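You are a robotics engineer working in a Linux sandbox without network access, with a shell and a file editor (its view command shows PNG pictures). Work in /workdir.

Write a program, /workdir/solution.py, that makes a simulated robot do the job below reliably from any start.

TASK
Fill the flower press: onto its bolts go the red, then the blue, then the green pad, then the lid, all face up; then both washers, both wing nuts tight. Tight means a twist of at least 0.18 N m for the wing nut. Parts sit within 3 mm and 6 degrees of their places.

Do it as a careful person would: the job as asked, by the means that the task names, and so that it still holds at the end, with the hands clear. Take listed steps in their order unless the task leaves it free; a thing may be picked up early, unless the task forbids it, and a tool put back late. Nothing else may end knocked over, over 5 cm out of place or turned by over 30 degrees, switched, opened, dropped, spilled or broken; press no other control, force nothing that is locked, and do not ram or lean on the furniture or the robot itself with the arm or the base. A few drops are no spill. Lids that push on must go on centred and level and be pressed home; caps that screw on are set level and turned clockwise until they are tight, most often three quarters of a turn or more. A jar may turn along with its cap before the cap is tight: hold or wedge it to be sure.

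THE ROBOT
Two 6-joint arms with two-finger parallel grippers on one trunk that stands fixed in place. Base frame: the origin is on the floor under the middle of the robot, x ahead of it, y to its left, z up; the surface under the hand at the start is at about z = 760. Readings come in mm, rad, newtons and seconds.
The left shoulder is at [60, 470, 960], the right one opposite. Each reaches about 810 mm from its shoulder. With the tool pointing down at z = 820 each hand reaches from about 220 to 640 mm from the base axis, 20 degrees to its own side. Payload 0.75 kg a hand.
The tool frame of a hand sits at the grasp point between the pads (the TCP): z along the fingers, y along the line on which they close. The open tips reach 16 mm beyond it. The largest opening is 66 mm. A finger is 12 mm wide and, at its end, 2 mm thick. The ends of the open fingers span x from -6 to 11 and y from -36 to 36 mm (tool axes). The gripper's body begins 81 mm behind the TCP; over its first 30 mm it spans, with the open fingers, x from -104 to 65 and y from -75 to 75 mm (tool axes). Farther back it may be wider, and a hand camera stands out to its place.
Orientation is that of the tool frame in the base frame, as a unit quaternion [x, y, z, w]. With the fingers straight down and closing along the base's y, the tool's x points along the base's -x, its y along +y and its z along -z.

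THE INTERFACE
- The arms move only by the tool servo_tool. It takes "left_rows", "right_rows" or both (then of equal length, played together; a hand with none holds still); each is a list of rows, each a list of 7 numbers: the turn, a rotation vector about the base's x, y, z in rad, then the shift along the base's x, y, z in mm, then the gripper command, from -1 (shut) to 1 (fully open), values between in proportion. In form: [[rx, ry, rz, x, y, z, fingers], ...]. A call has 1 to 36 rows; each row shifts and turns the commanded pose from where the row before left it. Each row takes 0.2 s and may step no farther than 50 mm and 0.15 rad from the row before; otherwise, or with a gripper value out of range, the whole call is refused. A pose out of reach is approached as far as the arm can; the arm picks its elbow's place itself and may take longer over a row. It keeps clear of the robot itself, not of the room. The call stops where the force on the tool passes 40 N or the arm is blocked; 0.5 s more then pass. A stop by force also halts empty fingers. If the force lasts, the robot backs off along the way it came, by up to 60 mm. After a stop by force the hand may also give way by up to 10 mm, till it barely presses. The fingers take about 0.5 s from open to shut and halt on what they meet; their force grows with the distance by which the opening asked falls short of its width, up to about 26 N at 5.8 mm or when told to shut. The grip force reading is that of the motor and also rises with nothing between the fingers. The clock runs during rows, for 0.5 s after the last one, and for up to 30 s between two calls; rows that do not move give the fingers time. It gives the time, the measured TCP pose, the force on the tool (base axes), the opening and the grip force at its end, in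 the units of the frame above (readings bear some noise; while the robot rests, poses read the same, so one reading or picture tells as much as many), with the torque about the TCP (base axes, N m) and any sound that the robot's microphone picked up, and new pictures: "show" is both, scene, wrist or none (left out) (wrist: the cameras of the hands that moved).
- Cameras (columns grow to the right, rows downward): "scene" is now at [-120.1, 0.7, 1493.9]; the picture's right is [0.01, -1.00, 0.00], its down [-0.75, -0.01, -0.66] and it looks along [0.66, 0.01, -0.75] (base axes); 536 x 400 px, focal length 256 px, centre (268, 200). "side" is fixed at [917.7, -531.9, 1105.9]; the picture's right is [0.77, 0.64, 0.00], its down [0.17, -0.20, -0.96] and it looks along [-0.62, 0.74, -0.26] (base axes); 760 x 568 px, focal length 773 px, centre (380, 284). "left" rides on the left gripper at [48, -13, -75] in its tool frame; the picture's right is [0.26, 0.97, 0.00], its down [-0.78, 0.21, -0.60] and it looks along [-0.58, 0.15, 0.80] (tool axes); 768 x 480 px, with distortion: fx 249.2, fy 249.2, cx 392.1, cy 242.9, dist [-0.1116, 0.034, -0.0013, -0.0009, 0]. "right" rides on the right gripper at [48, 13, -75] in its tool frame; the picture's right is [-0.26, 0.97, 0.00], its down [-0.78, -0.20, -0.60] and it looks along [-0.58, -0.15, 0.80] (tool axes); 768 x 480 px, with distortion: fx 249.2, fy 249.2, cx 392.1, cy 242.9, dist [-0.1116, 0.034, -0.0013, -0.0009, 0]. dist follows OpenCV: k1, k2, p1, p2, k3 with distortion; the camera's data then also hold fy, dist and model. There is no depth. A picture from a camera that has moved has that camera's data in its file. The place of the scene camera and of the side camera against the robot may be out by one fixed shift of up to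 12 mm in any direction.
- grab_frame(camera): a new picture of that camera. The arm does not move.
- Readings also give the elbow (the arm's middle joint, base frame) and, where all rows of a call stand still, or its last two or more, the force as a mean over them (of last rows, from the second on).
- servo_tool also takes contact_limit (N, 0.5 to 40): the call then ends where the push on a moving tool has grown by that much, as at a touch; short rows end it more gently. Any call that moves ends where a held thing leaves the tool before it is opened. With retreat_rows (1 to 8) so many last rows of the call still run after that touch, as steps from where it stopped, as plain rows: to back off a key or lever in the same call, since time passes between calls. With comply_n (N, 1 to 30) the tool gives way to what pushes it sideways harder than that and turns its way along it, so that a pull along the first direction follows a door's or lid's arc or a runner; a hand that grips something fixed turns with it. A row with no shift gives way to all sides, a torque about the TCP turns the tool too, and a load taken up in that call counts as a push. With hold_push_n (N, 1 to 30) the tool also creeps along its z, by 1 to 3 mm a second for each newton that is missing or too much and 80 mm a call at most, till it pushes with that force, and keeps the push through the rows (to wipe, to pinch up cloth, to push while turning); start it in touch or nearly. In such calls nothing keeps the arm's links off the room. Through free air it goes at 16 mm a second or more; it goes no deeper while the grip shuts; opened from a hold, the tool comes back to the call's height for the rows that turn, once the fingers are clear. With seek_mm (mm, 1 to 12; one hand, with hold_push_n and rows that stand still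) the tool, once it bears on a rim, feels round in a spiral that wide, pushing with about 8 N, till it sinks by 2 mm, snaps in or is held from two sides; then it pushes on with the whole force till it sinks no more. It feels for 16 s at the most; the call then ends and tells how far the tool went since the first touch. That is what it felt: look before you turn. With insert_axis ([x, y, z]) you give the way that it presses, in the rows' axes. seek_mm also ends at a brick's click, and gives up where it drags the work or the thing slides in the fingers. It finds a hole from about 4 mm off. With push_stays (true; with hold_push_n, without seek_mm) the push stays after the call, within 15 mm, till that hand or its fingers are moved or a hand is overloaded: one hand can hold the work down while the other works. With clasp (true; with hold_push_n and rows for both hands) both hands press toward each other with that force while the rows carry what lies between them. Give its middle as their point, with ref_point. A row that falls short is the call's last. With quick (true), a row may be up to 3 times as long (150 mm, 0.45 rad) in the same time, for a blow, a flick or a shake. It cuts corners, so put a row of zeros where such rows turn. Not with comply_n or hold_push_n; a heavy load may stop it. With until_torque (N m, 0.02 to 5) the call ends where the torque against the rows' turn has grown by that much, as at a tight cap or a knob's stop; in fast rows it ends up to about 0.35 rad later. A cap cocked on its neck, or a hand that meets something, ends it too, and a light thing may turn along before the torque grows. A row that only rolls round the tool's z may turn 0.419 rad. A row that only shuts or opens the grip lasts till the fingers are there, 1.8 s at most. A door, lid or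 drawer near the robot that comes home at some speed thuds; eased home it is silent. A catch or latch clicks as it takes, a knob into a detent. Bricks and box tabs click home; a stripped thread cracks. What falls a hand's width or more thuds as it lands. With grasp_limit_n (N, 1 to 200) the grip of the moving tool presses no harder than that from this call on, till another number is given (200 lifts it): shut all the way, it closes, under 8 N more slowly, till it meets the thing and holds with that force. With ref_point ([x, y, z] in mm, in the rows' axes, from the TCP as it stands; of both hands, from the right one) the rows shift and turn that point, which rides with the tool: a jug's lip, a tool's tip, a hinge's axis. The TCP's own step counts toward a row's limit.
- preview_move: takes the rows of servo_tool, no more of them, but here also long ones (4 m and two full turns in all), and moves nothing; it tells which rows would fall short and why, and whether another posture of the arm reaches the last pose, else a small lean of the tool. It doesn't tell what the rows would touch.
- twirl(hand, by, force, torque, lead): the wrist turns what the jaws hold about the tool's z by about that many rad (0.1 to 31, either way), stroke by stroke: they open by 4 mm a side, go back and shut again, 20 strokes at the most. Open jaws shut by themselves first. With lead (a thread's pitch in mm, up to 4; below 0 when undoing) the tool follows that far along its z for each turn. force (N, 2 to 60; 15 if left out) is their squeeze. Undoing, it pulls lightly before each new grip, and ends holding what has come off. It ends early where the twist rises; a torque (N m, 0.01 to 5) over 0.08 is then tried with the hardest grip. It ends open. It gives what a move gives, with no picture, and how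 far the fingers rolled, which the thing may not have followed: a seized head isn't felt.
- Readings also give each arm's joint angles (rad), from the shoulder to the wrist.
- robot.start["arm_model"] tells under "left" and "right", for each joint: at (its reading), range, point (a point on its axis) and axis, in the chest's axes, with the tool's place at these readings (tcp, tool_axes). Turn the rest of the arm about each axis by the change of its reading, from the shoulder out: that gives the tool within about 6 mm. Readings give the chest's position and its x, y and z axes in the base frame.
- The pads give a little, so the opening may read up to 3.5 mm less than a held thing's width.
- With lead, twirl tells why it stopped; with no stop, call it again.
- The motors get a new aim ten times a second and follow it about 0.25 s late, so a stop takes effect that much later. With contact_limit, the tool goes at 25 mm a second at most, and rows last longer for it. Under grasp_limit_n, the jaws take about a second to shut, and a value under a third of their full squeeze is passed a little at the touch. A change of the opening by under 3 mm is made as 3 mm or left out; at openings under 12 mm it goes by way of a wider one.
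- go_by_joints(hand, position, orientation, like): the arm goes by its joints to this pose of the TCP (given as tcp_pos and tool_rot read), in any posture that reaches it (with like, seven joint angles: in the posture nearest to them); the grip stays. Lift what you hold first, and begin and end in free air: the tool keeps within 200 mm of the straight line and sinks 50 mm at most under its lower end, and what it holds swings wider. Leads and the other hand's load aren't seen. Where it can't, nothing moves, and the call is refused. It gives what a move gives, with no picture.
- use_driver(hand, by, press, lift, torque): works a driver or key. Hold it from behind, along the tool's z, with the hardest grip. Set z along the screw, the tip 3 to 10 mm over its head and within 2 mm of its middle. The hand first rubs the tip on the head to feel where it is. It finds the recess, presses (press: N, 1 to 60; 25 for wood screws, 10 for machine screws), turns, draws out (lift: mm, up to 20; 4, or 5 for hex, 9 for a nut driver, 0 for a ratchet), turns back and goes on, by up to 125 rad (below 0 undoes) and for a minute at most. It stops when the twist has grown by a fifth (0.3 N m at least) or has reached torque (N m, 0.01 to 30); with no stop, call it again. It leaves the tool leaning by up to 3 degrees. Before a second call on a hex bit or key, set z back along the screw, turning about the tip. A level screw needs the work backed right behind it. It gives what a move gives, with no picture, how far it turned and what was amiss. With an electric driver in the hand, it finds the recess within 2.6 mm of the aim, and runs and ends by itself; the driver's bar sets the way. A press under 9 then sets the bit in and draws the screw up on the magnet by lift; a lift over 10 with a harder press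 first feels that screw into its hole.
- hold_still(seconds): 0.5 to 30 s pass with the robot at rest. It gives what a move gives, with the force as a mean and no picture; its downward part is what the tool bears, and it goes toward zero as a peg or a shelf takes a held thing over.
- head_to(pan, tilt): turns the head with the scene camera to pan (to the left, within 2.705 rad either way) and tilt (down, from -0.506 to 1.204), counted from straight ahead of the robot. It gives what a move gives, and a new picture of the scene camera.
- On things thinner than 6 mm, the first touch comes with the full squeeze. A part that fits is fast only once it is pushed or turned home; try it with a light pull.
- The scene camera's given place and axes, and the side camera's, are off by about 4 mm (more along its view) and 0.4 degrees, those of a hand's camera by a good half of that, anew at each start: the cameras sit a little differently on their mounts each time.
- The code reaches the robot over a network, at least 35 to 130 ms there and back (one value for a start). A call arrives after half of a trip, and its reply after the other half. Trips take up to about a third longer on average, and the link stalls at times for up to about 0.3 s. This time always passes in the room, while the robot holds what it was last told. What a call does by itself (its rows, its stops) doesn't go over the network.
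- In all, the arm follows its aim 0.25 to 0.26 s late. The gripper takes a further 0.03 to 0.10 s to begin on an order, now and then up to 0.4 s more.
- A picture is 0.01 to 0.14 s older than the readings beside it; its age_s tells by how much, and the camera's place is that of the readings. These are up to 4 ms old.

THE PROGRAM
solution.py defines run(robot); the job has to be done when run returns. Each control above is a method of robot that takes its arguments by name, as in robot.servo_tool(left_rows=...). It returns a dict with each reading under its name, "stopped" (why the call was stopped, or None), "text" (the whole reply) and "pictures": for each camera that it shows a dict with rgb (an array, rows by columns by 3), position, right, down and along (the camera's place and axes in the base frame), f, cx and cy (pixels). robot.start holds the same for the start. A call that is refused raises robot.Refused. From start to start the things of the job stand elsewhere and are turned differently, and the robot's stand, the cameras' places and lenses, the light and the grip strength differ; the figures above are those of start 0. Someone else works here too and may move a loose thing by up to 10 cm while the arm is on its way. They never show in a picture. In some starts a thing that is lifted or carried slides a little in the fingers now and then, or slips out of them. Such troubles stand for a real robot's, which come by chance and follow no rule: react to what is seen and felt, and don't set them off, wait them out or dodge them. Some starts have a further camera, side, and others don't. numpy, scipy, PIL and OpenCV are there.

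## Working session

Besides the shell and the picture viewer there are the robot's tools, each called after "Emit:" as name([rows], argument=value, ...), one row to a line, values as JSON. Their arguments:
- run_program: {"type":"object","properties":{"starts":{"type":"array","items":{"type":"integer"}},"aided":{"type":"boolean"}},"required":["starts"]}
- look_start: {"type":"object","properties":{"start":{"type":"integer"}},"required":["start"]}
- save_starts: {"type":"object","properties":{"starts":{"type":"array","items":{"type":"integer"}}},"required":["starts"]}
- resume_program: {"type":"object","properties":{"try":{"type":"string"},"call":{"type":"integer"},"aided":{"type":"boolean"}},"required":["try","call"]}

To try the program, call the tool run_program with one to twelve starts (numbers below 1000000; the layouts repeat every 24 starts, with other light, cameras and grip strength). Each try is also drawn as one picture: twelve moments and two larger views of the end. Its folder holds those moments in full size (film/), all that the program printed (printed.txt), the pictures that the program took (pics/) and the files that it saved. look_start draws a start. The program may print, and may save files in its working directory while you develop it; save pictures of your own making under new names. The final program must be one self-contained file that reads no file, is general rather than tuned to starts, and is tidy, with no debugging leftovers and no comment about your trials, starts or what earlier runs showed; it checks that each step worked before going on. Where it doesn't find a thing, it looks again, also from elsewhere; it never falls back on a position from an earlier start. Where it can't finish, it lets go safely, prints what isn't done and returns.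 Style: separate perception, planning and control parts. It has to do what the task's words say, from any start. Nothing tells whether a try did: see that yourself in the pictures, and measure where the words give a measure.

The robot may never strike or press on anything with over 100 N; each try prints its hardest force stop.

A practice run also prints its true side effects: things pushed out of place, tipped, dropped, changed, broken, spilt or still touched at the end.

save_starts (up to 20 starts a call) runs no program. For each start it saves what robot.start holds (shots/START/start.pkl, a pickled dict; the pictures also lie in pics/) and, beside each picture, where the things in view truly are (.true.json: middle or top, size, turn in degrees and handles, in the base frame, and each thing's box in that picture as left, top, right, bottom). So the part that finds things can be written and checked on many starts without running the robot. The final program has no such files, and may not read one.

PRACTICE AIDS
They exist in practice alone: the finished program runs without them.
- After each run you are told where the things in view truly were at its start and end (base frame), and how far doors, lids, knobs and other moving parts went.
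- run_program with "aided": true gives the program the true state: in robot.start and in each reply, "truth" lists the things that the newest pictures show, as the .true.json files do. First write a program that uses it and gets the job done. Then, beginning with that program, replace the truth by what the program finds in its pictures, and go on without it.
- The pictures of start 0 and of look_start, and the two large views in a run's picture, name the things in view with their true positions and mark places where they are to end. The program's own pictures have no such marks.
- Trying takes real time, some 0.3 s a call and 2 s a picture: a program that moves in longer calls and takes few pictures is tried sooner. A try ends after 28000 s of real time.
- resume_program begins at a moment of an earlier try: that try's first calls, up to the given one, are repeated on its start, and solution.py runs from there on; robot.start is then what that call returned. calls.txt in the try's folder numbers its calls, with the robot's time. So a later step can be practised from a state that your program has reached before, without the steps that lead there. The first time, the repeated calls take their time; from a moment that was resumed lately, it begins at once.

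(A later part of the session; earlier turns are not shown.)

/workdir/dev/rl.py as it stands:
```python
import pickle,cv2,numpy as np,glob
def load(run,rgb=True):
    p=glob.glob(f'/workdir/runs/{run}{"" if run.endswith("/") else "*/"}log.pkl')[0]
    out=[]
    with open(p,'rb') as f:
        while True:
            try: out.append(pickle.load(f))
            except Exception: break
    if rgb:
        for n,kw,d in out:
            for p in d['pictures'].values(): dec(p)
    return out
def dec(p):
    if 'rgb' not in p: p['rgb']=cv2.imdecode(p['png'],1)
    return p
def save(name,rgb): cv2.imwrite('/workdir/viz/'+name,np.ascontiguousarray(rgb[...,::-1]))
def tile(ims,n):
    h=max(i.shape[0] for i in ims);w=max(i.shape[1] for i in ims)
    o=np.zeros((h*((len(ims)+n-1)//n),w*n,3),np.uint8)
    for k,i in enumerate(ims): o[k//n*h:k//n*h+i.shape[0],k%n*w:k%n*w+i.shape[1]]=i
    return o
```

Emit:
run_program(starts=[224,356,366,359,365,386,336,341,379,325,348,344])

```text
start 224: the program ran to its end; ended at 2206 s after 1137 calls; force stops 0; side effects: none; picture: runs/065_start224/film.png
truly, at the start (base frame, mm): flower press base middle [497.0, 56.0, 794.0], turned -92.0 degrees; poppy pad middle [335.0, -53.0, 777.0], turned -91.0 degrees; cornflower pad middle [417.0, 160.0, 777.0], turned -91.0 degrees; blotter pad middle [339.0, 161.0, 777.0], turned -91.0 degrees; flower press lid middle [418.0, -188.0, 773.0], turned 94.0 degrees; thick washer middle [493.0, 198.0, 763.0], turned 33.0 degrees; thick washer middle [489.0, -68.0, 763.0], turned -79.0 degrees; wing nut middle [598.0, 65.0, 766.0], turned -53.0 degrees; wing nut middle [521.0, -161.0, 769.0], turned -14.0 degrees; drying board middle [376.0, 54.0, 766.0], turned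 -91.0 degrees
truly, at the end (base frame, mm): flower press base middle [497.0, 53.0, 794.0], turned -92.0 degrees; poppy pad middle [497.0, 53.0, 778.0], turned -92.0 degrees; cornflower pad middle [498.0, 53.0, 787.0], turned -92.0 degrees; blotter pad middle [497.0, 54.0, 796.0], turned 88.0 degrees; flower press lid middle [497.0, 54.0, 807.0], turned -92.0 degrees; thick washer middle [500.0, 127.0, 816.0], turned 33.0 degrees; thick washer middle [494.0, -20.0, 816.0], turned -112.0 degrees; wing nut middle [500.0, 127.0, 829.0], turned 73.0 degrees; wing nut middle [494.0, -21.0, 829.0], turned -21.0 degrees; round brush middle [614.0, -525.0, 775.0], turned 90.0 degrees
truly, parts that move: sketchbook cover turns from 0 (shut) to 180 (open) degrees: 180 at the start, 180 to 180 on the way, 180 at the end; painted page turns from 0 (shut) to 180 (open) degrees: -0 at the start, -0 to -0 on the way, -0 at the end
Setback in 'put the red pad on': the red pad sticks on the bolts
Setback in 'stand the wing nuts up': the wing nut is no longer where it was
Setback in 'stand the wing nuts up': the press is no longer where it was
The press is filled and both wing nuts are tight.

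start 356: the program ran to its end; ended at 1816 s after 937 calls; force stops 0; side effects: none; picture: runs/065_start356/film.png
truly, at the start (base frame, mm): flower press base middle [442.0, 112.0, 794.0], turned -90.0 degrees; poppy pad middle [280.0, -31.0, 777.0], turned -92.0 degrees; cornflower pad middle [364.0, 181.0, 777.0], turned -92.0 degrees; blotter pad middle [286.0, 183.0, 777.0], turned -92.0 degrees; flower press lid middle [386.0, -134.0, 775.0], turned 89.0 degrees; thick washer middle [431.0, 241.0, 763.0], turned 8.0 degrees; thick washer middle [443.0, -154.0, 763.0], turned -137.0 degrees; wing nut middle [544.0, 128.0, 766.0], turned 124.0 degrees; wing nut middle [452.0, -77.0, 766.0], turned 53.0 degrees; drying board middle [322.0, 75.0, 766.0], turned -92.0 degrees; sketchbook cover middle [699.0, -240.0, 762.0], turned to 180.0 degrees (shut 0.0, open 180.0); round brush middle [564.0, -475.0, 775.0], turned 90.0 degrees; large paper block middle [755.0, -15.0, 765.0], turned -87.0 degrees
truly, at the end (base frame, mm): flower press base middle [447.0, 117.0, 794.0], turned -84.0 degrees; poppy pad middle [447.0, 116.0, 778.0], turned -84.0 degrees; cornflower pad middle [447.0, 117.0, 787.0], turned -84.0 degrees; blotter pad middle [447.0, 117.0, 796.0], turned 96.0 degrees; flower press lid middle [446.0, 117.0, 807.0], turned 96.0 degrees; thick washer middle [440.0, 190.0, 816.0], turned 39.0 degrees; thick washer middle [455.0, 43.0, 816.0], turned -64.0 degrees; wing nut middle [439.0, 190.0, 829.0], turned -55.0 degrees; wing nut middle [455.0, 43.0, 829.0], turned -104.0 degrees; round brush middle [564.0, -475.0, 775.0], turned 90.0 degrees; drying board middle [323.0, 74.0, 766.0], turned -92.0 degrees
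truly, parts that move: sketchbook cover turns from 0 (shut) to 180 (open) degrees: 180 at the start, 180 to 180 on the way, 180 at the end; painted page turns from 0 (shut) to 180 (open) degrees: -0 at the start, -0 to -0 on the way, -0 at the end
Setback in 'put the blue pad on': the press is no longer where it was
The press is filled and both wing nuts are tight.

start 366: the program ran to its end; ended at 1743 s after 872 calls; force stops 0; side effects: none; picture: runs/065_start366/film.png
truly, at the start (base frame, mm): flower press base middle [469.0, 64.0, 794.0], turned -109.0 degrees; poppy pad middle [283.0, -51.0, 777.0], turned -89.0 degrees; cornflower pad middle [358.0, 164.0, 777.0], turned -89.0 degrees; blotter pad middle [280.0, 163.0, 777.0], turned -89.0 degrees; flower press lid middle [361.0, -50.0, 779.0], turned -89.0 degrees; thick washer middle [431.0, 190.0, 763.0], turned 176.0 degrees; thick washer middle [429.0, -99.0, 763.0], turned -88.0 degrees; wing nut middle [475.0, 232.0, 766.0], turned -108.0 degrees; wing nut middle [424.0, -236.0, 766.0], turned 32.0 degrees; drying board middle [320.0, 56.0, 766.0], turned -89.0 degrees
truly, at the end (base frame, mm): flower press base middle [470.0, 53.0, 794.0], turned -109.0 degrees; poppy pad middle [470.0, 52.0, 778.0], turned -109.0 degrees; cornflower pad middle [470.0, 52.0, 787.0], turned 71.0 degrees; blotter pad middle [470.0, 52.0, 796.0], turned 71.0 degrees; flower press lid middle [471.0, 54.0, 807.0], turned -109.0 degrees; thick washer middle [493.0, 123.0, 816.0], turned 168.0 degrees; thick washer middle [447.0, -17.0, 816.0], turned -75.0 degrees; wing nut middle [493.0, 123.0, 829.0], turned -88.0 degrees; wing nut middle [446.0, -17.0, 829.0], turned 54.0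 degrees; round brush middle [564.0, -525.0, 775.0], turned 90.0 degrees; drying board middle [320.0, 56.0, 766.0], turned -89.0 degrees
truly, parts that move: sketchbook cover turns from 0 (shut) to 180 (open) degrees: 180 at the start, 180 to 180 on the way, 180 at the end; painted page turns from 0 (shut) to 180 (open) degrees: -0 at the start, -0 to -0 on the way, -0 at the end
Setback in 'put the red pad on': stopped in row 26 (left hand): the held thing left the tool; the commanded pose is now the measured one
Setback in 'tighten the right wing nut': the press is no longer where it was
The press is filled and both wing nuts are tight.

start 359: the program ran to its end; ended at 1618 s after 811 calls; force stops 0; side effects: none; picture: runs/065_start359/film.png
truly, at the start (base frame, mm): flower press base middle [465.0, 71.0, 794.0], turned -82.0 degrees; poppy pad middle [292.0, -66.0, 777.0], turned -91.0 degrees; cornflower pad middle [372.0, 148.0, 777.0], turned -91.0 degrees; blotter pad middle [294.0, 148.0, 777.0], turned -91.0 degrees; flower press lid middle [370.0, -66.0, 779.0], turned -91.0 degrees; thick washer middle [454.0, 192.0, 763.0], turned -103.0 degrees; thick washer middle [473.0, -116.0, 763.0], turned -172.0 degrees; wing nut middle [590.0, 296.0, 766.0], turned -79.0 degrees; wing nut middle [470.0, -200.0, 766.0], turned -178.0 degrees; drying board middle [332.0, 41.0, 766.0], turned -91.0 degrees
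truly, at the end (base frame, mm): flower press base middle [465.0, 73.0, 794.0], turned -82.0 degrees; poppy pad middle [465.0, 72.0, 778.0], turned -82.0 degrees; cornflower pad middle [465.0, 72.0, 787.0], turned 98.0 degrees; blotter pad middle [464.0, 73.0, 796.0], turned 98.0 degrees; flower press lid middle [464.0, 72.0, 807.0], turned -82.0 degrees; thick washer middle [454.0, 146.0, 816.0], turned -61.0 degrees; thick washer middle [475.0, 0.0, 816.0], turned 154.0 degrees; wing nut middle [454.0, 146.0, 829.0], turned -53.0 degrees; wing nut middle [475.0, 0.0, 829.0], turned -142.0 degrees; round brush middle [564.0, -475.0, 775.0], turned 90.0 degrees
truly, parts that move: sketchbook cover turns from 0 (shut) to 180 (open) degrees: 180 at the start, 180 to 180 on the way, 180 at the end; painted page turns from 0 (shut) to 180 (open) degrees: -0 at the start, -0 to -0 on the way, -0 at the end; top art cabinet drawer slides from 0 (shut) to 415 (open) mm: 0 at the start, 0 to 0 on the way, 0 at the end
Setback in 'tighten the right wing nut': the wing nut is no longer where it was
The press is filled and both wing nuts are tight.

start 365: the program ran to its end; ended at 1600 s after 838 calls; force stops 0; side effects: none; picture: runs/065_start365/film.png
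truly, at the start (base frame, mm): flower press base middle [522.0, 56.0, 794.0], turned -85.0 degrees; poppy pad middle [329.0, -37.0, 777.0], turned -91.0 degrees; cornflower pad middle [412.0, 175.0, 777.0], turned -91.0 degrees; blotter pad middle [334.0, 177.0, 777.0], turned -91.0 degrees; flower press lid middle [407.0, -39.0, 779.0], turned -91.0 degrees; thick washer middle [523.0, 195.0, 763.0], turned -70.0 degrees; thick washer middle [403.0, -183.0, 763.0], turned -102.0 degrees; wing nut middle [595.0, 251.0, 766.0], turned 141.0 degrees; wing nut middle [497.0, -138.0, 769.0], turned -14.0 degrees; drying board middle [371.0, 69.0, 766.0], turned -91.0 degrees
truly, at the end (base frame, mm): flower press base middle [520.0, 54.0, 794.0], turned -86.0 degrees; poppy pad middle [520.0, 54.0, 778.0], turned -86.0 degrees; cornflower pad middle [521.0, 54.0, 787.0], turned 94.0 degrees; blotter pad middle [521.0, 54.0, 796.0], turned 94.0 degrees; flower press lid middle [520.0, 54.0, 807.0], turned -86.0 degrees; thick washer middle [515.0, 128.0, 816.0], turned -83.0 degrees; thick washer middle [525.0, -19.0, 816.0], turned -34.0 degrees; wing nut middle [515.0, 128.0, 829.0], turned 143.0 degrees; wing nut middle [525.0, -19.0, 829.0], turned 29.0 degrees; round brush middle [614.0, -525.0, 775.0], turned 90.0 degrees; drying board middle [371.0, 69.0, 766.0], turned -91.0 degrees
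truly, parts that move: sketchbook cover turns from 0 (shut) to 180 (open) degrees: 180 at the start, 180 to 180 on the way, 180 at the end; painted page turns from 0 (shut) to 180 (open) degrees: -0 at the start, -0 to -0 on the way, -0 at the end; top art cabinet drawer slides from 0 (shut) to 415 (open) mm: 0 at the start, 0 to 0 on the way, 0 at the end
The press is filled and both wing nuts are tight.

start 386: the program ran to its end; ended at 1666 s after 859 calls; force stops 0; side effects: none; picture: runs/065_start386/film.png
truly, at the start (base frame, mm): flower press base middle [492.0, 62.0, 794.0], turned -90.0 degrees; poppy pad middle [338.0, -45.0, 777.0], turned -90.0 degrees; cornflower pad middle [416.0, 169.0, 777.0], turned -90.0 degrees; blotter pad middle [338.0, 169.0, 777.0], turned -90.0 degrees; flower press lid middle [496.0, -210.0, 766.0], turned -84.0 degrees; thick washer middle [521.0, 202.0, 763.0], turned -75.0 degrees; thick washer middle [426.0, -203.0, 763.0], turned 66.0 degrees; wing nut middle [666.0, 52.0, 766.0], turned -43.0 degrees; wing nut middle [516.0, -56.0, 766.0], turned -30.0 degrees; drying board middle [377.0, 62.0, 766.0], turned -90.0 degrees
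truly, at the end (base frame, mm): flower press base middle [494.0, 66.0, 794.0], turned -91.0 degrees; poppy pad middle [494.0, 67.0, 778.0], turned -91.0 degrees; cornflower pad middle [493.0, 66.0, 787.0], turned 89.0 degrees; blotter pad middle [495.0, 67.0, 796.0], turned 89.0 degrees; flower press lid middle [494.0, 66.0, 807.0], turned -91.0 degrees; thick washer middle [496.0, 140.0, 816.0], turned -67.0 degrees; thick washer middle [493.0, -7.0, 816.0], turned -100.0 degrees; wing nut middle [496.0, 140.0, 829.0], turned -39.0 degrees; wing nut middle [493.0, -8.0, 829.0], turned -156.0 degrees; round brush middle [614.0, -525.0, 775.0], turned 90.0 degrees
truly, parts that move: sketchbook cover turns from 0 (shut) to 180 (open) degrees: 180 at the start, 180 to 180 on the way, 180 at the end; painted page turns from 0 (shut) to 180 (open) degrees: -0 at the start, -0 to -0 on the way, -0 at the end
The press is filled and both wing nuts are tight.

start 336: the program ran to its end; ended at 1946 s after 1006 calls; force stops 0; side effects: none; picture: runs/065_start336/film.png
truly, at the start (base frame, mm): flower press base middle [499.0, 78.0, 794.0], turned -88.0 degrees; poppy pad middle [334.0, -28.0, 777.0], turned -92.0 degrees; cornflower pad middle [419.0, 183.0, 777.0], turned -92.0 degrees; blotter pad middle [341.0, 186.0, 777.0], turned -92.0 degrees; flower press lid middle [412.0, -31.0, 779.0], turned -92.0 degrees; thick washer middle [511.0, 203.0, 763.0], turned 162.0 degrees; thick washer middle [487.0, -73.0, 763.0], turned 23.0 degrees; wing nut middle [626.0, 215.0, 766.0], turned 102.0 degrees; wing nut middle [445.0, -202.0, 766.0], turned 110.0 degrees; drying board middle [377.0, 77.0, 766.0], turned -92.0 degrees
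truly, at the end (base frame, mm): flower press base middle [499.0, 79.0, 794.0], turned -88.0 degrees; poppy pad middle [499.0, 79.0, 778.0], turned -88.0 degrees; cornflower pad middle [499.0, 78.0, 787.0], turned 92.0 degrees; blotter pad middle [499.0, 78.0, 796.0], turned 92.0 degrees; flower press lid middle [499.0, 79.0, 807.0], turned -88.0 degrees; thick washer middle [497.0, 152.0, 816.0], turned -156.0 degrees; thick washer middle [502.0, 5.0, 816.0], turned -36.0 degrees; wing nut middle [497.0, 153.0, 829.0], turned -27.0 degrees; wing nut middle [502.0, 5.0, 829.0], turned -134.0 degrees; round brush middle [614.0, -525.0, 775.0], turned 90.0 degrees; drying board middle [377.0, 77.0, 766.0], turned -92.0 degrees
truly, parts that move: sketchbook cover turns from 0 (shut) to 180 (open) degrees: 180 at the start, 180 to 180 on the way, 180 at the end; painted page turns from 0 (shut) to 180 (open) degrees: -0 at the start, -0 to -0 on the way, -0 at the end
Setback in 'put the red pad on': stopped in row 6 (left hand): the held thing left the tool; the commanded pose is now the measured one
Setback in 'stand the wing nuts up': stopped in row 23 (left hand): the held thing left the tool; the commanded pose is now the measured one
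Setback in 'stand the wing nuts up': the wing nut is no longer where it was
The press is filled and both wing nuts are tight.

start 341: the program ran to its end; ended at 2426 s after 1222 calls; force stops 0; side effects: none; picture: runs/065_start341/film.png
truly, at the start (base frame, mm): flower press base middle [522.0, 56.0, 794.0], turned -85.0 degrees; poppy pad middle [329.0, -37.0, 777.0], turned -91.0 degrees; cornflower pad middle [412.0, 175.0, 777.0], turned -91.0 degrees; blotter pad middle [334.0, 177.0, 777.0], turned -91.0 degrees; flower press lid middle [407.0, -39.0, 779.0], turned -91.0 degrees; thick washer middle [523.0, 195.0, 763.0], turned -70.0 degrees; thick washer middle [403.0, -183.0, 763.0], turned -102.0 degrees; wing nut middle [595.0, 251.0, 766.0], turned 141.0 degrees; wing nut middle [497.0, -138.0, 769.0], turned -14.0 degrees; drying board middle [371.0, 69.0, 766.0], turned -91.0 degrees
truly, at the end (base frame, mm): flower press base middle [523.0, 34.0, 794.0], turned -82.0 degrees; poppy pad middle [523.0, 33.0, 778.0], turned -82.0 degrees; cornflower pad middle [523.0, 34.0, 787.0], turned 98.0 degrees; blotter pad middle [523.0, 33.0, 796.0], turned 98.0 degrees; flower press lid middle [523.0, 34.0, 807.0], turned -82.0 degrees; thick washer middle [512.0, 107.0, 816.0], turned -77.0 degrees; thick washer middle [534.0, -39.0, 816.0], turned 71.0 degrees; wing nut middle [513.0, 107.0, 829.0], turned -51.0 degrees; wing nut middle [534.0, -39.0, 829.0], turned 64.0 degrees; round brush middle [614.0, -525.0, 775.0], turned 90.0 degrees; drying board middle [371.0, 69.0, 766.0], turned -91.0 degrees
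truly, parts that move: sketchbook cover turns from 0 (shut) to 180 (open) degrees: 180 at the start, 180 to 180 on the way, 180 at the end; painted page turns from 0 (shut) to 180 (open) degrees: -0 at the start, -0 to -0 on the way, -0 at the end
Setback in 'put the red pad on': the red pad won't go over the bolt
Setback in 'put the red pad on': the press is no longer where it was
Setback in 'stand the wing nuts up': the wing nut is no longer where it was
Setback in 'tighten the left wing nut': the press is no longer where it was
Setback in 'tighten the left wing nut': the wing nut has tipped in the fingers
Setback in 'slide the press back to its place': the press is no longer where it was
The press is filled and both wing nuts are tight.

start 379: the program ran to its end; ended at 1816 s after 927 calls; force stops 0; side effects: none; picture: runs/065_start379/film.png
truly, at the start (base frame, mm): flower press base middle [452.0, 117.0, 794.0], turned -81.0 degrees; poppy pad middle [289.0, -25.0, 777.0], turned -90.0 degrees; cornflower pad middle [366.0, 189.0, 777.0], turned -90.0 degrees; blotter pad middle [288.0, 189.0, 777.0], turned -90.0 degrees; flower press lid middle [367.0, -25.0, 779.0], turned -90.0 degrees; thick washer middle [435.0, 255.0, 763.0], turned -80.0 degrees; thick washer middle [427.0, -76.0, 763.0], turned -99.0 degrees; wing nut middle [501.0, 280.0, 766.0], turned -139.0 degrees; wing nut middle [352.0, -168.0, 766.0], turned -31.0 degrees; drying board middle [328.0, 82.0, 766.0], turned -90.0 degrees
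truly, at the end (base frame, mm): flower press base middle [452.0, 121.0, 794.0], turned -82.0 degrees; poppy pad middle [452.0, 121.0, 778.0], turned -81.0 degrees; cornflower pad middle [451.0, 121.0, 787.0], turned 98.0 degrees; blotter pad middle [452.0, 121.0, 796.0], turned 99.0 degrees; flower press lid middle [451.0, 121.0, 807.0], turned -82.0 degrees; thick washer middle [441.0, 195.0, 816.0], turned -72.0 degrees; thick washer middle [463.0, 49.0, 816.0], turned -34.0 degrees; wing nut middle [441.0, 195.0, 829.0], turned -33.0 degrees; wing nut middle [463.0, 48.0, 829.0], turned -129.0 degrees; round brush middle [564.0, -475.0, 775.0], turned 90.0 degrees; drying board middle [328.0, 82.0, 766.0], turned -90.0 degrees
truly, parts that move: sketchbook cover turns from 0 (shut) to 180 (open) degrees: 180 at the start, 180 to 180 on the way, 180 at the end; painted page turns from 0 (shut) to 180 (open) degrees: -0 at the start, -0 to -0 on the way, -0 at the end
Setback in 'put the right washer on': the washer is no longer where it was
The press is filled and both wing nuts are tight.

start 325: the program ran to its end; ended at 480 s after 209 calls; force stops 0; side effects: none; picture: runs/065_start325/film.png
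truly, at the start (base frame, mm): flower press base middle [500.0, 61.0, 794.0], turned -95.0 degrees; poppy pad middle [332.0, -35.0, 777.0], turned -92.0 degrees; cornflower pad middle [418.0, 176.0, 777.0], turned -92.0 degrees; blotter pad middle [340.0, 179.0, 777.0], turned -92.0 degrees; flower press lid middle [410.0, -38.0, 779.0], turned -92.0 degrees; thick washer middle [482.0, -67.0, 763.0], turned 120.0 degrees; thick washer middle [492.0, -136.0, 763.0], turned -100.0 degrees; wing nut middle [635.0, 189.0, 766.0], turned -13.0 degrees; wing nut middle [486.0, -174.0, 766.0], turned 8.0 degrees; drying board middle [375.0, 71.0, 766.0], turned -92.0 degrees
truly, at the end (base frame, mm): flower press base middle [527.0, 58.0, 794.0], turned -96.0 degrees; poppy pad middle [492.0, 61.0, 774.0], turned -96.0 degrees; cornflower pad middle [418.0, 176.0, 777.0], turned -92.0 degrees; blotter pad middle [340.0, 179.0, 777.0], turned -92.0 degrees; flower press lid middle [410.0, -38.0, 779.0], turned -92.0 degrees; thick washer middle [482.0, -67.0, 763.0], turned 120.0 degrees; thick washer middle [492.0, -136.0, 763.0], turned -100.0 degrees; wing nut middle [635.0, 189.0, 766.0], turned -13.0 degrees; wing nut middle [486.0, -174.0, 766.0], turned 8.0 degrees; round brush middle [614.0, -525.0, 775.0], turned 90.0 degrees; drying board middle [375.0, 71.0, 766.0], turned -92.0 degrees
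truly, parts that move: sketchbook cover turns from 0 (shut) to 180 (open) degrees: 180 at the start, 180 to 180 on the way, 180 at the end; painted page turns from 0 (shut) to 180 (open) degrees: -0 at the start, -0 to -0 on the way, -0 at the end
Setback in 'put the red pad on': no hand can get at the red pad
Setback in 'put the red pad on': no hand can get at the red pad
Setback in 'put the red pad on': no hand can get at the red pad
Setback in 'put the red pad on': no hand can get at the red pad
Setback in 'put the red pad on': no hand can get at the red pad
Setback in 'put the red pad on': no hand can get at the red pad
Setback in 'put the red pad on': no hand can get at the red pad
Setback in 'put the red pad on': no hand can get at the red pad
Setback in 'put the red pad on': no hand can get at the red pad
Setback in 'put the red pad on': no hand can get at the red pad
Not done: put the red pad on; put the blue pad on; put the green pad on; put the lid on; find both washers; put the left washer on; put the right washer on; find both wing nuts; stand the wing nuts up; tighten the right wing nut; tighten the left wing nut; slide the press back to its place

start 348: the program ran to its end; ended at 1668 s after 826 calls; force stops 0; side effects: none; picture: runs/065_start348/film.png
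truly, at the start (base frame, mm): flower press base middle [439.0, 100.0, 794.0], turned -92.0 degrees; poppy pad middle [284.0, -4.0, 777.0], turned -89.0 degrees; cornflower pad middle [358.0, 212.0, 777.0], turned -89.0 degrees; blotter pad middle [280.0, 210.0, 777.0], turned -89.0 degrees; flower press lid middle [452.0, -35.0, 774.0], turned 177.0 degrees; thick washer middle [466.0, 219.0, 763.0], turned -97.0 degrees; thick washer middle [461.0, -167.0, 763.0], turned 112.0 degrees; wing nut middle [525.0, 200.0, 766.0], turned -44.0 degrees; wing nut middle [308.0, -144.0, 766.0], turned -13.0 degrees; drying board middle [321.0, 104.0, 766.0], turned -89.0 degrees
truly, at the end (base frame, mm): flower press base middle [436.0, 105.0, 794.0], turned -90.0 degrees; poppy pad middle [436.0, 106.0, 778.0], turned -90.0 degrees; cornflower pad middle [436.0, 106.0, 787.0], turned 90.0 degrees; blotter pad middle [436.0, 106.0, 796.0], turned 89.0 degrees; flower press lid middle [435.0, 106.0, 807.0], turned 90.0 degrees; thick washer middle [437.0, 179.0, 816.0], turned -37.0 degrees; thick washer middle [436.0, 32.0, 816.0], turned 82.0 degrees; wing nut middle [436.0, 179.0, 829.0], turned -40.0 degrees; wing nut middle [435.0, 31.0, 829.0], turned -124.0 degrees; round brush middle [564.0, -475.0, 775.0], turned 90.0 degrees; drying board middle [321.0, 104.0, 766.0], turned -89.0 degrees
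truly, parts that move: sketchbook cover turns from 0 (shut) to 180 (open) degrees: 180 at the start, 180 to 180 on the way, 180 at the end; painted page turns from 0 (shut) to 180 (open) degrees: -0 at the start, -0 to -0 on the way, -0 at the end
The press is filled and both wing nuts are tight.

start 344: the program ran to its end; ended at 1755 s after 900 calls; force stops 0; side effects: none; picture: runs/065_start344/film.png
truly, at the start (base frame, mm): flower press base middle [497.0, 56.0, 794.0], turned -92.0 degrees; poppy pad middle [335.0, -53.0, 777.0], turned -91.0 degrees; cornflower pad middle [417.0, 160.0, 777.0], turned -91.0 degrees; blotter pad middle [339.0, 161.0, 777.0], turned -91.0 degrees; flower press lid middle [418.0, -188.0, 773.0], turned 94.0 degrees; thick washer middle [493.0, 198.0, 763.0], turned 33.0 degrees; thick washer middle [489.0, -68.0, 763.0], turned -79.0 degrees; wing nut middle [598.0, 65.0, 766.0], turned -53.0 degrees; wing nut middle [521.0, -161.0, 769.0], turned -14.0 degrees; drying board middle [376.0, 54.0, 766.0], turned -91.0 degrees
truly, at the end (base frame, mm): flower press base middle [494.0, 52.0, 794.0], turned -92.0 degrees; poppy pad middle [494.0, 52.0, 778.0], turned -92.0 degrees; cornflower pad middle [493.0, 53.0, 787.0], turned -93.0 degrees; blotter pad middle [494.0, 52.0, 796.0], turned 88.0 degrees; flower press lid middle [493.0, 53.0, 807.0], turned -92.0 degrees; thick washer middle [497.0, 126.0, 816.0], turned 34.0 degrees; thick washer middle [491.0, -21.0, 816.0], turned -117.0 degrees; wing nut middle [497.0, 126.0, 829.0], turned 134.0 degrees; wing nut middle [491.0, -21.0, 829.0], turned 31.0 degrees; round brush middle [614.0, -525.0, 775.0], turned 90.0 degrees
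truly, parts that move: sketchbook cover turns from 0 (shut) to 180 (open) degrees: 180 at the start, 180 to 180 on the way, 180 at the end; painted page turns from 0 (shut) to 180 (open) degrees: -0 at the start, -0 to -0 on the way, -0 at the end
Setback in 'put the left washer on': the washer is no longer where it was
The press is filled and both wing nuts are tight.
```

View /workdir/runs/065_start325/film.png

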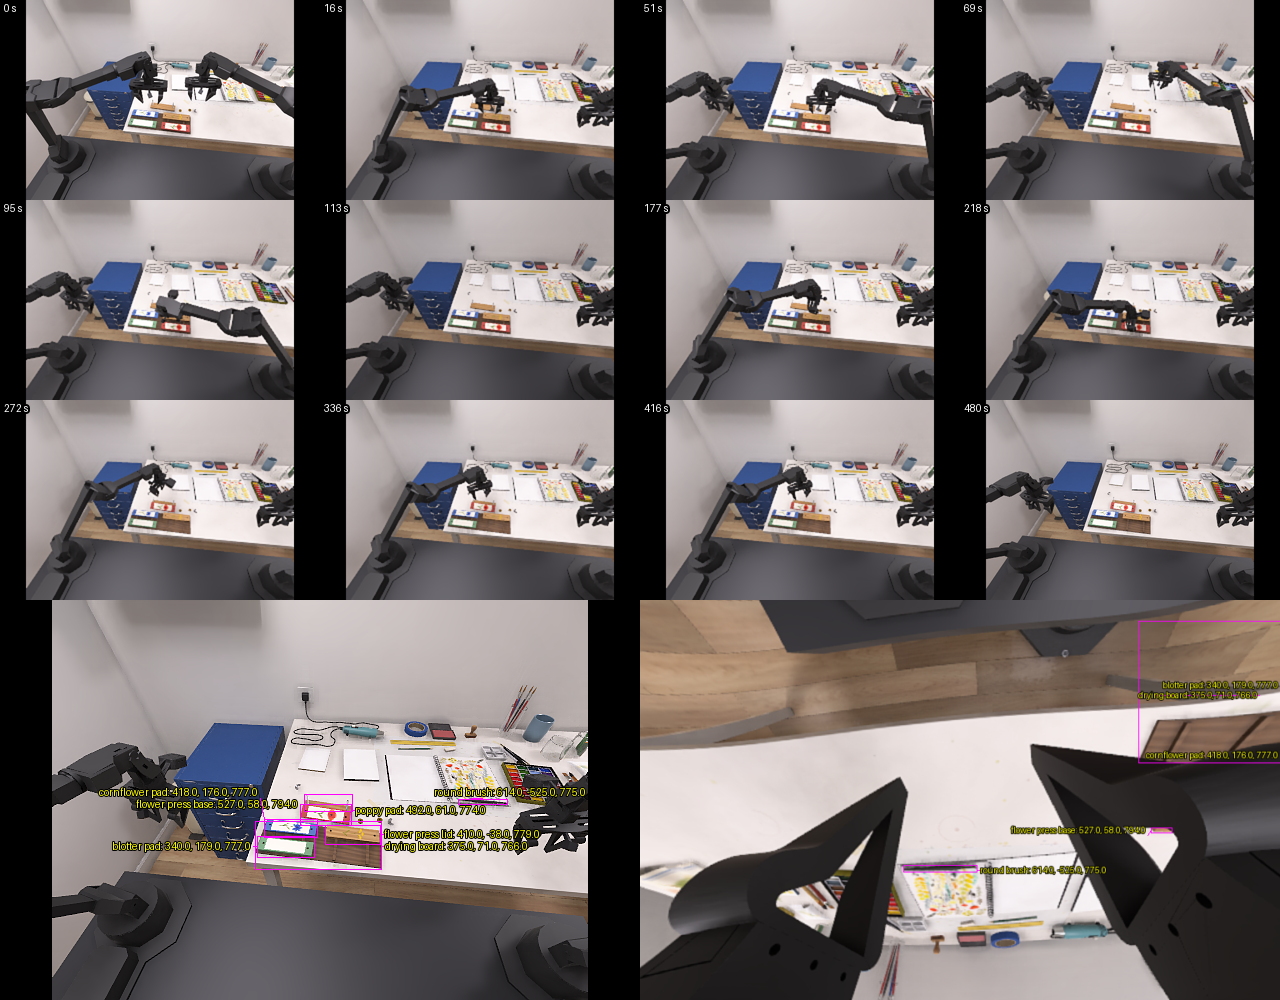

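```bash
cd /workdir; cp solution.py dev/traced_065.py; cp -r src dev/src_065; ls runs/065_start325; head -c 9000 runs/065_start325/trace.txt; cat dev/mm.py dev/trace.py
```

```text
calls.txt
case_127_red.pkl
case_136_red.pkl
case_145_red.pkl
case_154_red.pkl
case_163_red.pkl
case_172_red.pkl
case_181_red.pkl
case_190_red.pkl
case_199_red.pkl
case_208_red.pkl
case_80_lid.pkl
film
film.png
log.pkl
pics
printed.txt
solution.py
trace.txt
   0     0 == find the parts cpu 1
   0     0 survey 0
   1     1  reset_aim -> right False
   3     6  reset_aim -> left False
  71   142  print_share -> wood 0.15
  71   142  print_share -> wood 0.14
  71   142  print_share -> wood 0.07
  71   142  print_share -> wood 0.13
  71   142  _accept -> lid False 0.70 (411.4 -39.5 773.3 y87.5 t0.2)
  71   142  print_share -> wood 0.00
  71   142  print_share -> wood 0.00
  71   142  _accept -> lid False 0.32 (212.1 333.9 781.1 y82.0 t169.4)
  71   142  _accept -> lid False 0.00 None
  71   142  print_share -> wood 0.00
  71   142  _accept -> lid False 0.50 (204.9 -159.3 777.1 y93.5 t170.0)
  71   142  _accept -> lid False 0.00 None
  71   142  inspect lid [411.42 -39.54 785.3 ]
  80   189   print_share -> wood 0.12
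  80   189   print_share -> wood 0.14
  80   189   print_share -> wood 0.14
  80   189   _accept -> lid True 0.76 (412.5 -39.1 771.7 y87.6 t1.3)
  80   189  _accept -> washer True 0.82 (483.7 -68.9 760.0 y-0.0 t0.0)
  80   189  _accept -> washer True 0.75 (493.8 -138.3 759.9 y-0.0 t0.0)
  80   189  _accept -> wing nut True 0.48 (485.5 -167.0 766.4 y9.5 t89.3)
  80   189  _accept -> wing nut True 0.50 (639.8 195.9 766.5 y-11.3 t90.3)
  80   189 survey -> 
      press (502.8 59.3 759.6 y84.8 t0.1) True
      lid (412.5 -39.1 771.7 y87.6 t1.3) True
      red pad (333.6 -36.2 773.2 y87.5 t0.3) True
      blue pad (420.8 174.4 773.1 y87.5 t0.1) True
      green pad (342.9 177.7 773.0 y87.5 t0.2) True
      washer (483.7 -68.9 760.0 y-0.0 t0.0) True
      washer (493.8 -138.3 759.9 y-0.0 t0.0) True
      wing nut (485.5 -167.0 766.4 y9.5 t89.3) True
      wing nut (639.8 195.9 766.5 y-11.3 t90.3) True
      [ 0.13 -0.04 -0.03  0.33 -1.49 -0.3 ] [-0.96  0.26 -0.63]
      [-0.54  0.16 -0.5   0.48  1.22 -0.76] [ 0.73 -0.11 -1.3 ]
  80   189 == put the red pad on cpu 78
  80   189 pick left red pad (333.6 -36.2 773.2 y87.5 t0.3) stacking_grips c0.7 lean 15/15 goal (502.9 59.3 773.6 y84.8 t0.1)
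  85   210  _follow -> red pad Slab 0.88 n179 d[ 0.03  0.22 -0.12 -0.07  0.28 -0.01]
  88   213  _follow -> red pad Slab 0.85 n183 d[-0.08  0.03  0.01 -0.14  0.31 -0.  ]
  93   221  _lower_around -> miss [ 0.11  0.1   0.72 -0.14 -0.21  0.12]
  94   223  shut_on -> True 49.0
  98   231 held_pose -> [-0.25 -0.13 -0.29  0.92 -0.24 -0.22] False
  98   231 _follow -> press Press 0.77 n81 d[-0.24 -1.05 -1.08 -0.39 -0.36  0.01]
  98   231 _follow -> press Bolt 0.82 n33 d[-0.15  0.21 -0.05  0.01  0.09  0.07]
  98   231 _follow -> press Bolt 0.64 n26 d[-0.08 -0.21  0.35 -0.1  -0.09 -0.04]
 101   238 held_pose -> [-0.23 -0.05 -0.13  0.47 -0.28 -0.11] False
 101   238 _follow -> press Press 0.78 n125 d[ 0.66  0.28  0.53  0.02  0.33 -0.56]
 101   238 _follow -> press Bolt 0.84 n53 d[ 0.33  0.11  0.01  0.14 -0.05 -0.13]
 101   238 _follow -> press Bolt 0.80 n36 d[ 0.01 -0.    0.04 -0.01 -0.01  0.01]
 107   253 _touch_down -> landing [-0.53  0.25 -0.33] miss [ 2.06 -0.9   6.27 -0.65 -0.24  0.34]
 109   254 held_pose -> [ 1.35 -0.07  4.79  0.34  3.11  0.  ] True
 109   254 _depths_on -> [ 6.08 16.45]
 109   254 _depths_on -> [ 6.08 16.45]
 112   258 held_pose -> [-0.    0.01  0.04  0.02  0.    0.01] False
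 112   258 _depths_on -> [12.25 22.76]
 112   258 _sinks_on -> True
 113   263 let_go (500.9 58.3 775.0 y84.0 t3.8)
 117   269 _follow -> red pad Slab None
 117   269 inspect red pad [500.94  58.31 782.61]
 127   285  print_share -> red 0.67
 127   285  print_share -> red 0.66
 127   285  print_share -> red 0.66
 127   285  _accept -> red pad True 0.84 (496.7 59.1 771.0 y84.0 t23.9)
 127   285 !! Setback in 'put the red pad on': no hand can get at the red pad
 127   285 inspect red pad [493.09  59.46 779.21]
 136   309  print_share -> red 0.66
 136   309  print_share -> red 0.67
 136   309  print_share -> red 0.66
 136   309  _accept -> red pad True 0.85 (496.7 59.1 771.0 y84.0 t24.0)
 136   309 !! Setback in 'put the red pad on': no hand can get at the red pad
 136   309 inspect red pad [493.01  59.5  779.25]
 145   328  print_share -> red 0.67
 145   328  print_share -> red 0.66
 145   328  print_share -> red 0.66
 145   328  _accept -> red pad True 0.84 (496.8 59.0 771.0 y84.0 t24.1)
 145   328 !! Setback in 'put the red pad on': no hand can get at the red pad
 145   328 inspect red pad [493.11  59.43 779.26]
 154   348  print_share -> red 0.66
 154   348  print_share -> red 0.66
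 154   348  print_share -> red 0.66
 154   348  _accept -> red pad True 0.85 (496.7 59.1 771.0 y84.0 t24.1)
 154   348 !! Setback in 'put the red pad on': no hand can get at the red pad
 154   348 inspect red pad [493.07  59.46 779.21]
 163   367  print_share -> red 0.66
 163   367  print_share -> red 0.66
 163   367  print_share -> red 0.66
 163   367  _accept -> red pad True 0.85 (496.5 59.0 771.0 y84.0 t24.1)
 163   367 !! Setback in 'put the red pad on': no hand can get at the red pad
 163   367 inspect red pad [492.85  59.43 779.23]
 172   386  print_share -> red 0.66
 172   386  print_share -> red 0.66
 172   386  print_share -> red 0.66
 172   386  _accept -> red pad True 0.85 (496.7 59.0 771.0 y84.0 t24.1)
 172   386 !! Setback in 'put the red pad on': no hand can get at the red pad
 172   386 inspect red pad [493.06  59.37 779.24]
 181   407  print_share -> red 0.66
 181   407  print_share -> red 0.66
 181   407  print_share -> red 0.66
 181   407  _accept -> red pad True 0.84 (496.8 59.0 771.0 y84.0 t24.1)
 181   407 !! Setback in 'put the red pad on': no hand can get at the red pad
 181   407 inspect red pad [493.1   59.36 779.23]
 190   427  print_share -> red 0.66
 190   427  print_share -> red 0.66
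 190   427  print_share -> red 0.66
 190   427  _accept -> red pad True 0.85 (496.8 59.1 771.0 y84.0 t24.1)
 190   427 !! Setback in 'put the red pad on': no hand can get at the red pad
 190   427 inspect red pad [493.13  59.51 779.24]
 199   448  print_share -> red 0.66
 199   448  print_share -> red 0.66
 199   448  print_share -> red 0.66
 199   448  _accept -> red pad True 0.85 (496.7 59.0 771.0 y84.0 t24.1)
 199   448 !! Setback in 'put the red pad on': no hand can get at the red pad
 199   448 inspect red pad [493.04  59.41 779.23]
 208   468  print_share -> red 0.67
 208   468  print_share -> red 0.66
 208   468  print_share -> red 0.66
 208   468  _accept -> red pad True 0.84 (496.7 59.1 771.0 y84.0 t24.1)
 208   468 !! Setback in 'put the red pad on': no hand can get at the red pad
 209   480 !! Not done: put the red pad on; put the blue pad on; put the green pad on; put the lid on; find both washers; put the left washer on; put the right washer on; find both wing nuts; stand the wing nuts up; tighten the right wing nut; tighten the left wing nut; slide the press back to its place
 209   480 end cpu 150
"mm.py RUNDIR from to [step]: montage of whole wrist pictures"
import sys,glob,cv2,numpy as np,re,json
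a,b=int(sys.argv[2]),int(sys.argv[3]); ims=[]
fs=sorted(glob.glob('runs/%s/pics/*.png'%sys.argv[1]),key=lambda f:int(re.search(r'/(\d+)_[a-z]+\.png',f)[1]))
fs=[f for f in fs if a<=int(re.search(r'/(\d+)_[a-z]+\.png',f)[1])<=b][::int(sys.argv[4]) if len(sys.argv)>4 else 1]
for f in fs:
    j=json.load(open(f[:-3]+'json'))
    im=cv2.resize(cv2.imread(f)[20:380,150:630],(360,270),interpolation=cv2.INTER_AREA); cv2.putText(im,f.split('/')[-1][:-7]+' %.0f %.0f %.0f'%tuple(j['position']),(5,18),0,.55,(0,0,255),2); ims.append(im)
while len(ims)%5: ims.append(ims[0]*0)
cv2.imwrite('viz/a.png',np.vstack([np.hstack(ims[i:i+5]) for i in range(0,len(ims),5)]))

import time as _time
np.set_printoptions(precision=2,suppress=True,linewidth=200)
_G={'log':None,'t':0,'d':0}
def _ps(T):
    return 'None' if T is None else '(%.1f %.1f %.1f y%.1f t%.1f)'%(*T[:3,3],yaw_of(T)/DEG,tilt_of(T)/DEG)
def _say(*a): print('%4d %5.0f %s'%(_G['log'].n-1,_G['t'],' '*_G['d'])+' '.join(str(x) for x in a),flush=True,file=_G.get('f'))
def _tr(cls,name,before=None,after=None):
    f=getattr(cls,name)
    def g(s,*a,**k):
        if before: _say(name,before(s,*a,**k)); _G['d']+=1
        try: r=f(s,*a,**k)
        finally: _G['d']-=bool(before)
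        if after:
            m=after(s,r,*a,**k)
            if m: _say(name,'->',m)
        return r
    setattr(cls,name,g)
_ln=lambda T:round(-np.arcsin(T[2,0]*.99999)/DEG)
def _rd(s,r,reply): _G['t']=reply.get('clock',0)
_tr(Lookout,'_read',None,_rd)
_tr(Lookout,'survey',lambda s,v:v,lambda s,r,v:'\n'+'\n'.join('      %s %s %s'%(p.name,_ps(p.pose),p.sure) for p in s.scene.known())+'\n'+'\n'.join('      %s %s'%(a.kin.offsets/DEG,a.kin.stand) for a in s.arms.values()))
_tr(Lookout,'inspect',lambda s,p,pt:'%s %s'%(p.name,pt))
_tr(Lookout,'_close_views',None,lambda s,r,p,pt,low:low and 'LOW %d'%len(r))
_tr(Scene,'_accept',None,lambda s,r,p,m,e:'%s %s %.2f %s'%(p.name,r,m.support,_ps(m.pose)))
_tr(Scene,'_follow',None,lambda s,r,v,p,sh,pl:s.bare_votes.any() and '%s %s %s'%(p.name,type(sh).__name__,r and '%.2f n%.0f d%s'%(r.support,r.amount,step_between(p.pose,r.pose)*[1,1,1,57,57,57])))
_tr(Estimator,'absorb',None,lambda s,r,p,*a:not r and _G['t']>150 and p.name+' REJECTED')
_tr(Scene,'held_pose',None,lambda s,r,v,sh,e:'None' if r[0] is None else '%s %s'%(step_between(e,r[0])*[1,1,1,57,57,57],r[1]))
_tr(Hands,'pick',lambda s,m:'%s %s %s %s c%.1f lean %d/%d goal %s'%(m.arm.side,m.part.name,_ps(m.part.pose),getattr(m.grips_for,'__name__','press'),m.cost,_ln(m.grip.tool),_ln(m.goal@invert(m.part.pose)@m.grip.tool),_ps(m.goal)))
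_tr(Hands,'_lower_around',None,lambda s,r,a,g:'miss %s'%(a.miss(g.tool,FINGERTIP)*[1,1,1,57,57,57]))
_tr(Arm,'shut_on',None,lambda s,r,w:'%s %.1f'%(r,s.opening))
_tr(Hands,'_touch_down',None,lambda s,r,a,t,*k:'landing %s miss %s'%(r*[1,1,74],a.miss(t,a.load.hold[:3,3])*[1,1,1,57,57,57]))
_tr(Hands,'_depths_on',None,lambda s,r,*a:'%s'%r)
_tr(Hands,'_sinks_on',None,lambda s,r,*a:'%s'%r)
_tr(HoleSearch,'best',None,lambda s,r:r.any() and '%s'%(r*[1,1,74]))
_tr(Arm,'reset_aim',None,lambda s,r:'%s %s'%(s.side,s.adrift))
_tr(View,'print_share',None,lambda s,r,sl,T,b:r is not None and '%s %.2f'%(sl.colour,r))
_tr(Hands,'let_go',lambda s,a,*k:_ps(a.tool@a.load.hold))
_tr(Hands,'_turn',None,lambda s,r,a,t,hub,*k:'%s wrist %.0f tq %.2f twist %.2f open %.1f z %.1f hub %.1f'%(r,a.wrist/DEG,a.torque[2],a.twist,a.opening,(a.tool@a.load.hold)[2,3],hub[2]))
_tr(Hands,'hold_press',None,lambda s,r,*a:_ps(s.scene.press.pose))
_print=print
def print(*a,**k):
    _print(*a,**k)
    if 'file' not in k and 'f' in _G: _say('!!',*a)
_persist=persist
def persist(robot,hands,name,step):
    _say('==',name,'cpu %.0f'%_time.process_time()); return _persist(robot,hands,name,step)
_run=run
def run(robot):
    _G['log']=robot if type(robot).__name__=='Playback' else _Log(robot)
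    if _G['log'] is not robot: _G['f']=open('trace.txt','w')
    _run(_G['log']); _say('end cpu %.0f'%_time.process_time())
import pickle as _pickle
class _P(_pickle.Pickler):
    def persistent_id(s,o):
        if isinstance(o,type) and o.__module__==Job.__module__ and globals().get(o.__name__) is o: return o.__name__
        return 'x' if type(o).__name__ in('_Log','Playback','method','count') else None
_ji0=Job.__init__
def _ji1(s,r): _G['job']=s; _G['cases']=0; _ji0(s,r)
Job.__init__=_ji1
_id0=Scene.identify
def _id1(s,views,part,point):
    if 'f' in _G and _G['cases']<22 and _G['log'].n>75:
        _G['cases']+=1
        try: _P(open('case_%d_%s.pkl'%(_G['log'].n-1,part.name[:3]),'wb')).dump((_G['job'],views,part,point,None))
        except Exception as e: _say('pickle',repr(e))
    return _id0(s,views,part,point)
Scene.identify=_id1
```

```bash
cd /workdir; python3 dev/mm.py 065_start325 95 128; sed -n 98,120p runs/065_start325/calls.txt | cut -c1-200; cat /tmp/l.py; python3 /tmp/l.py runs/065_start325 98 118 left
```

```text
98 231.4 s grab_frame
99 236.5 s servo_tool
100 237.6 s hold_still
101 237.7 s grab_frame
102 244.1 s servo_tool
103 245.5 s servo_tool
104 246.9 s servo_tool
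105 248.4 s servo_tool
106 249.8 s servo_tool
107 253.1 s servo_tool
108 254.1 s hold_still
109 254.2 s grab_frame
110 257.4 s servo_tool
111 258.5 s hold_still
112 258.5 s grab_frame
113 262.8 s servo_tool
114 265.0 s servo_tool
115 267.8 s servo_tool
116 268.8 s hold_still
117 268.9 s grab_frame
118 271.7 s servo_tool
119 273.2 s servo_tool
120 274.3 s hold_still
import sys; sys.path.insert(0,'/workdir/dev')
from rl import *
run,a,b,side=sys.argv[1],int(sys.argv[2]),int(sys.argv[3]),sys.argv[4]
L=load(run+'/',False)
for i in range(a,b+1):
    n,k,d=L[i]
    if n=='grab_frame': continue
    r=np.array(k.get(side+'_rows',[[0]*7])); print(i,n[:5],len(r),r[:,:6].sum(0).round(2).tolist(),d[side+'_tcp_pos'],d[side+'_force'],d[side+'_wrist_torque'],d[side+'_opening'],[d[side+'_joint angles'][j] for j in (0,1,3,4,5,6)],d.get('stopped') or '')Traceback (most recent call last):
  File "/tmp/l.py", line 4, in <module>
    L=load(run+'/',False)
  File "/workdir/dev/rl.py", line 3, in load
    p=glob.glob(f'/workdir/runs/{run}{"" if run.endswith("/") else "*/"}log.pkl')[0]
      ~~~~~~~~~~~~~~~~~~~~~~~~~~~~~~~~~~~~~~~~~~~~~~~~~~~~~~~~~~~~~~~~~~~~~~~~~~~^^^
IndexError: list index out of range
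```

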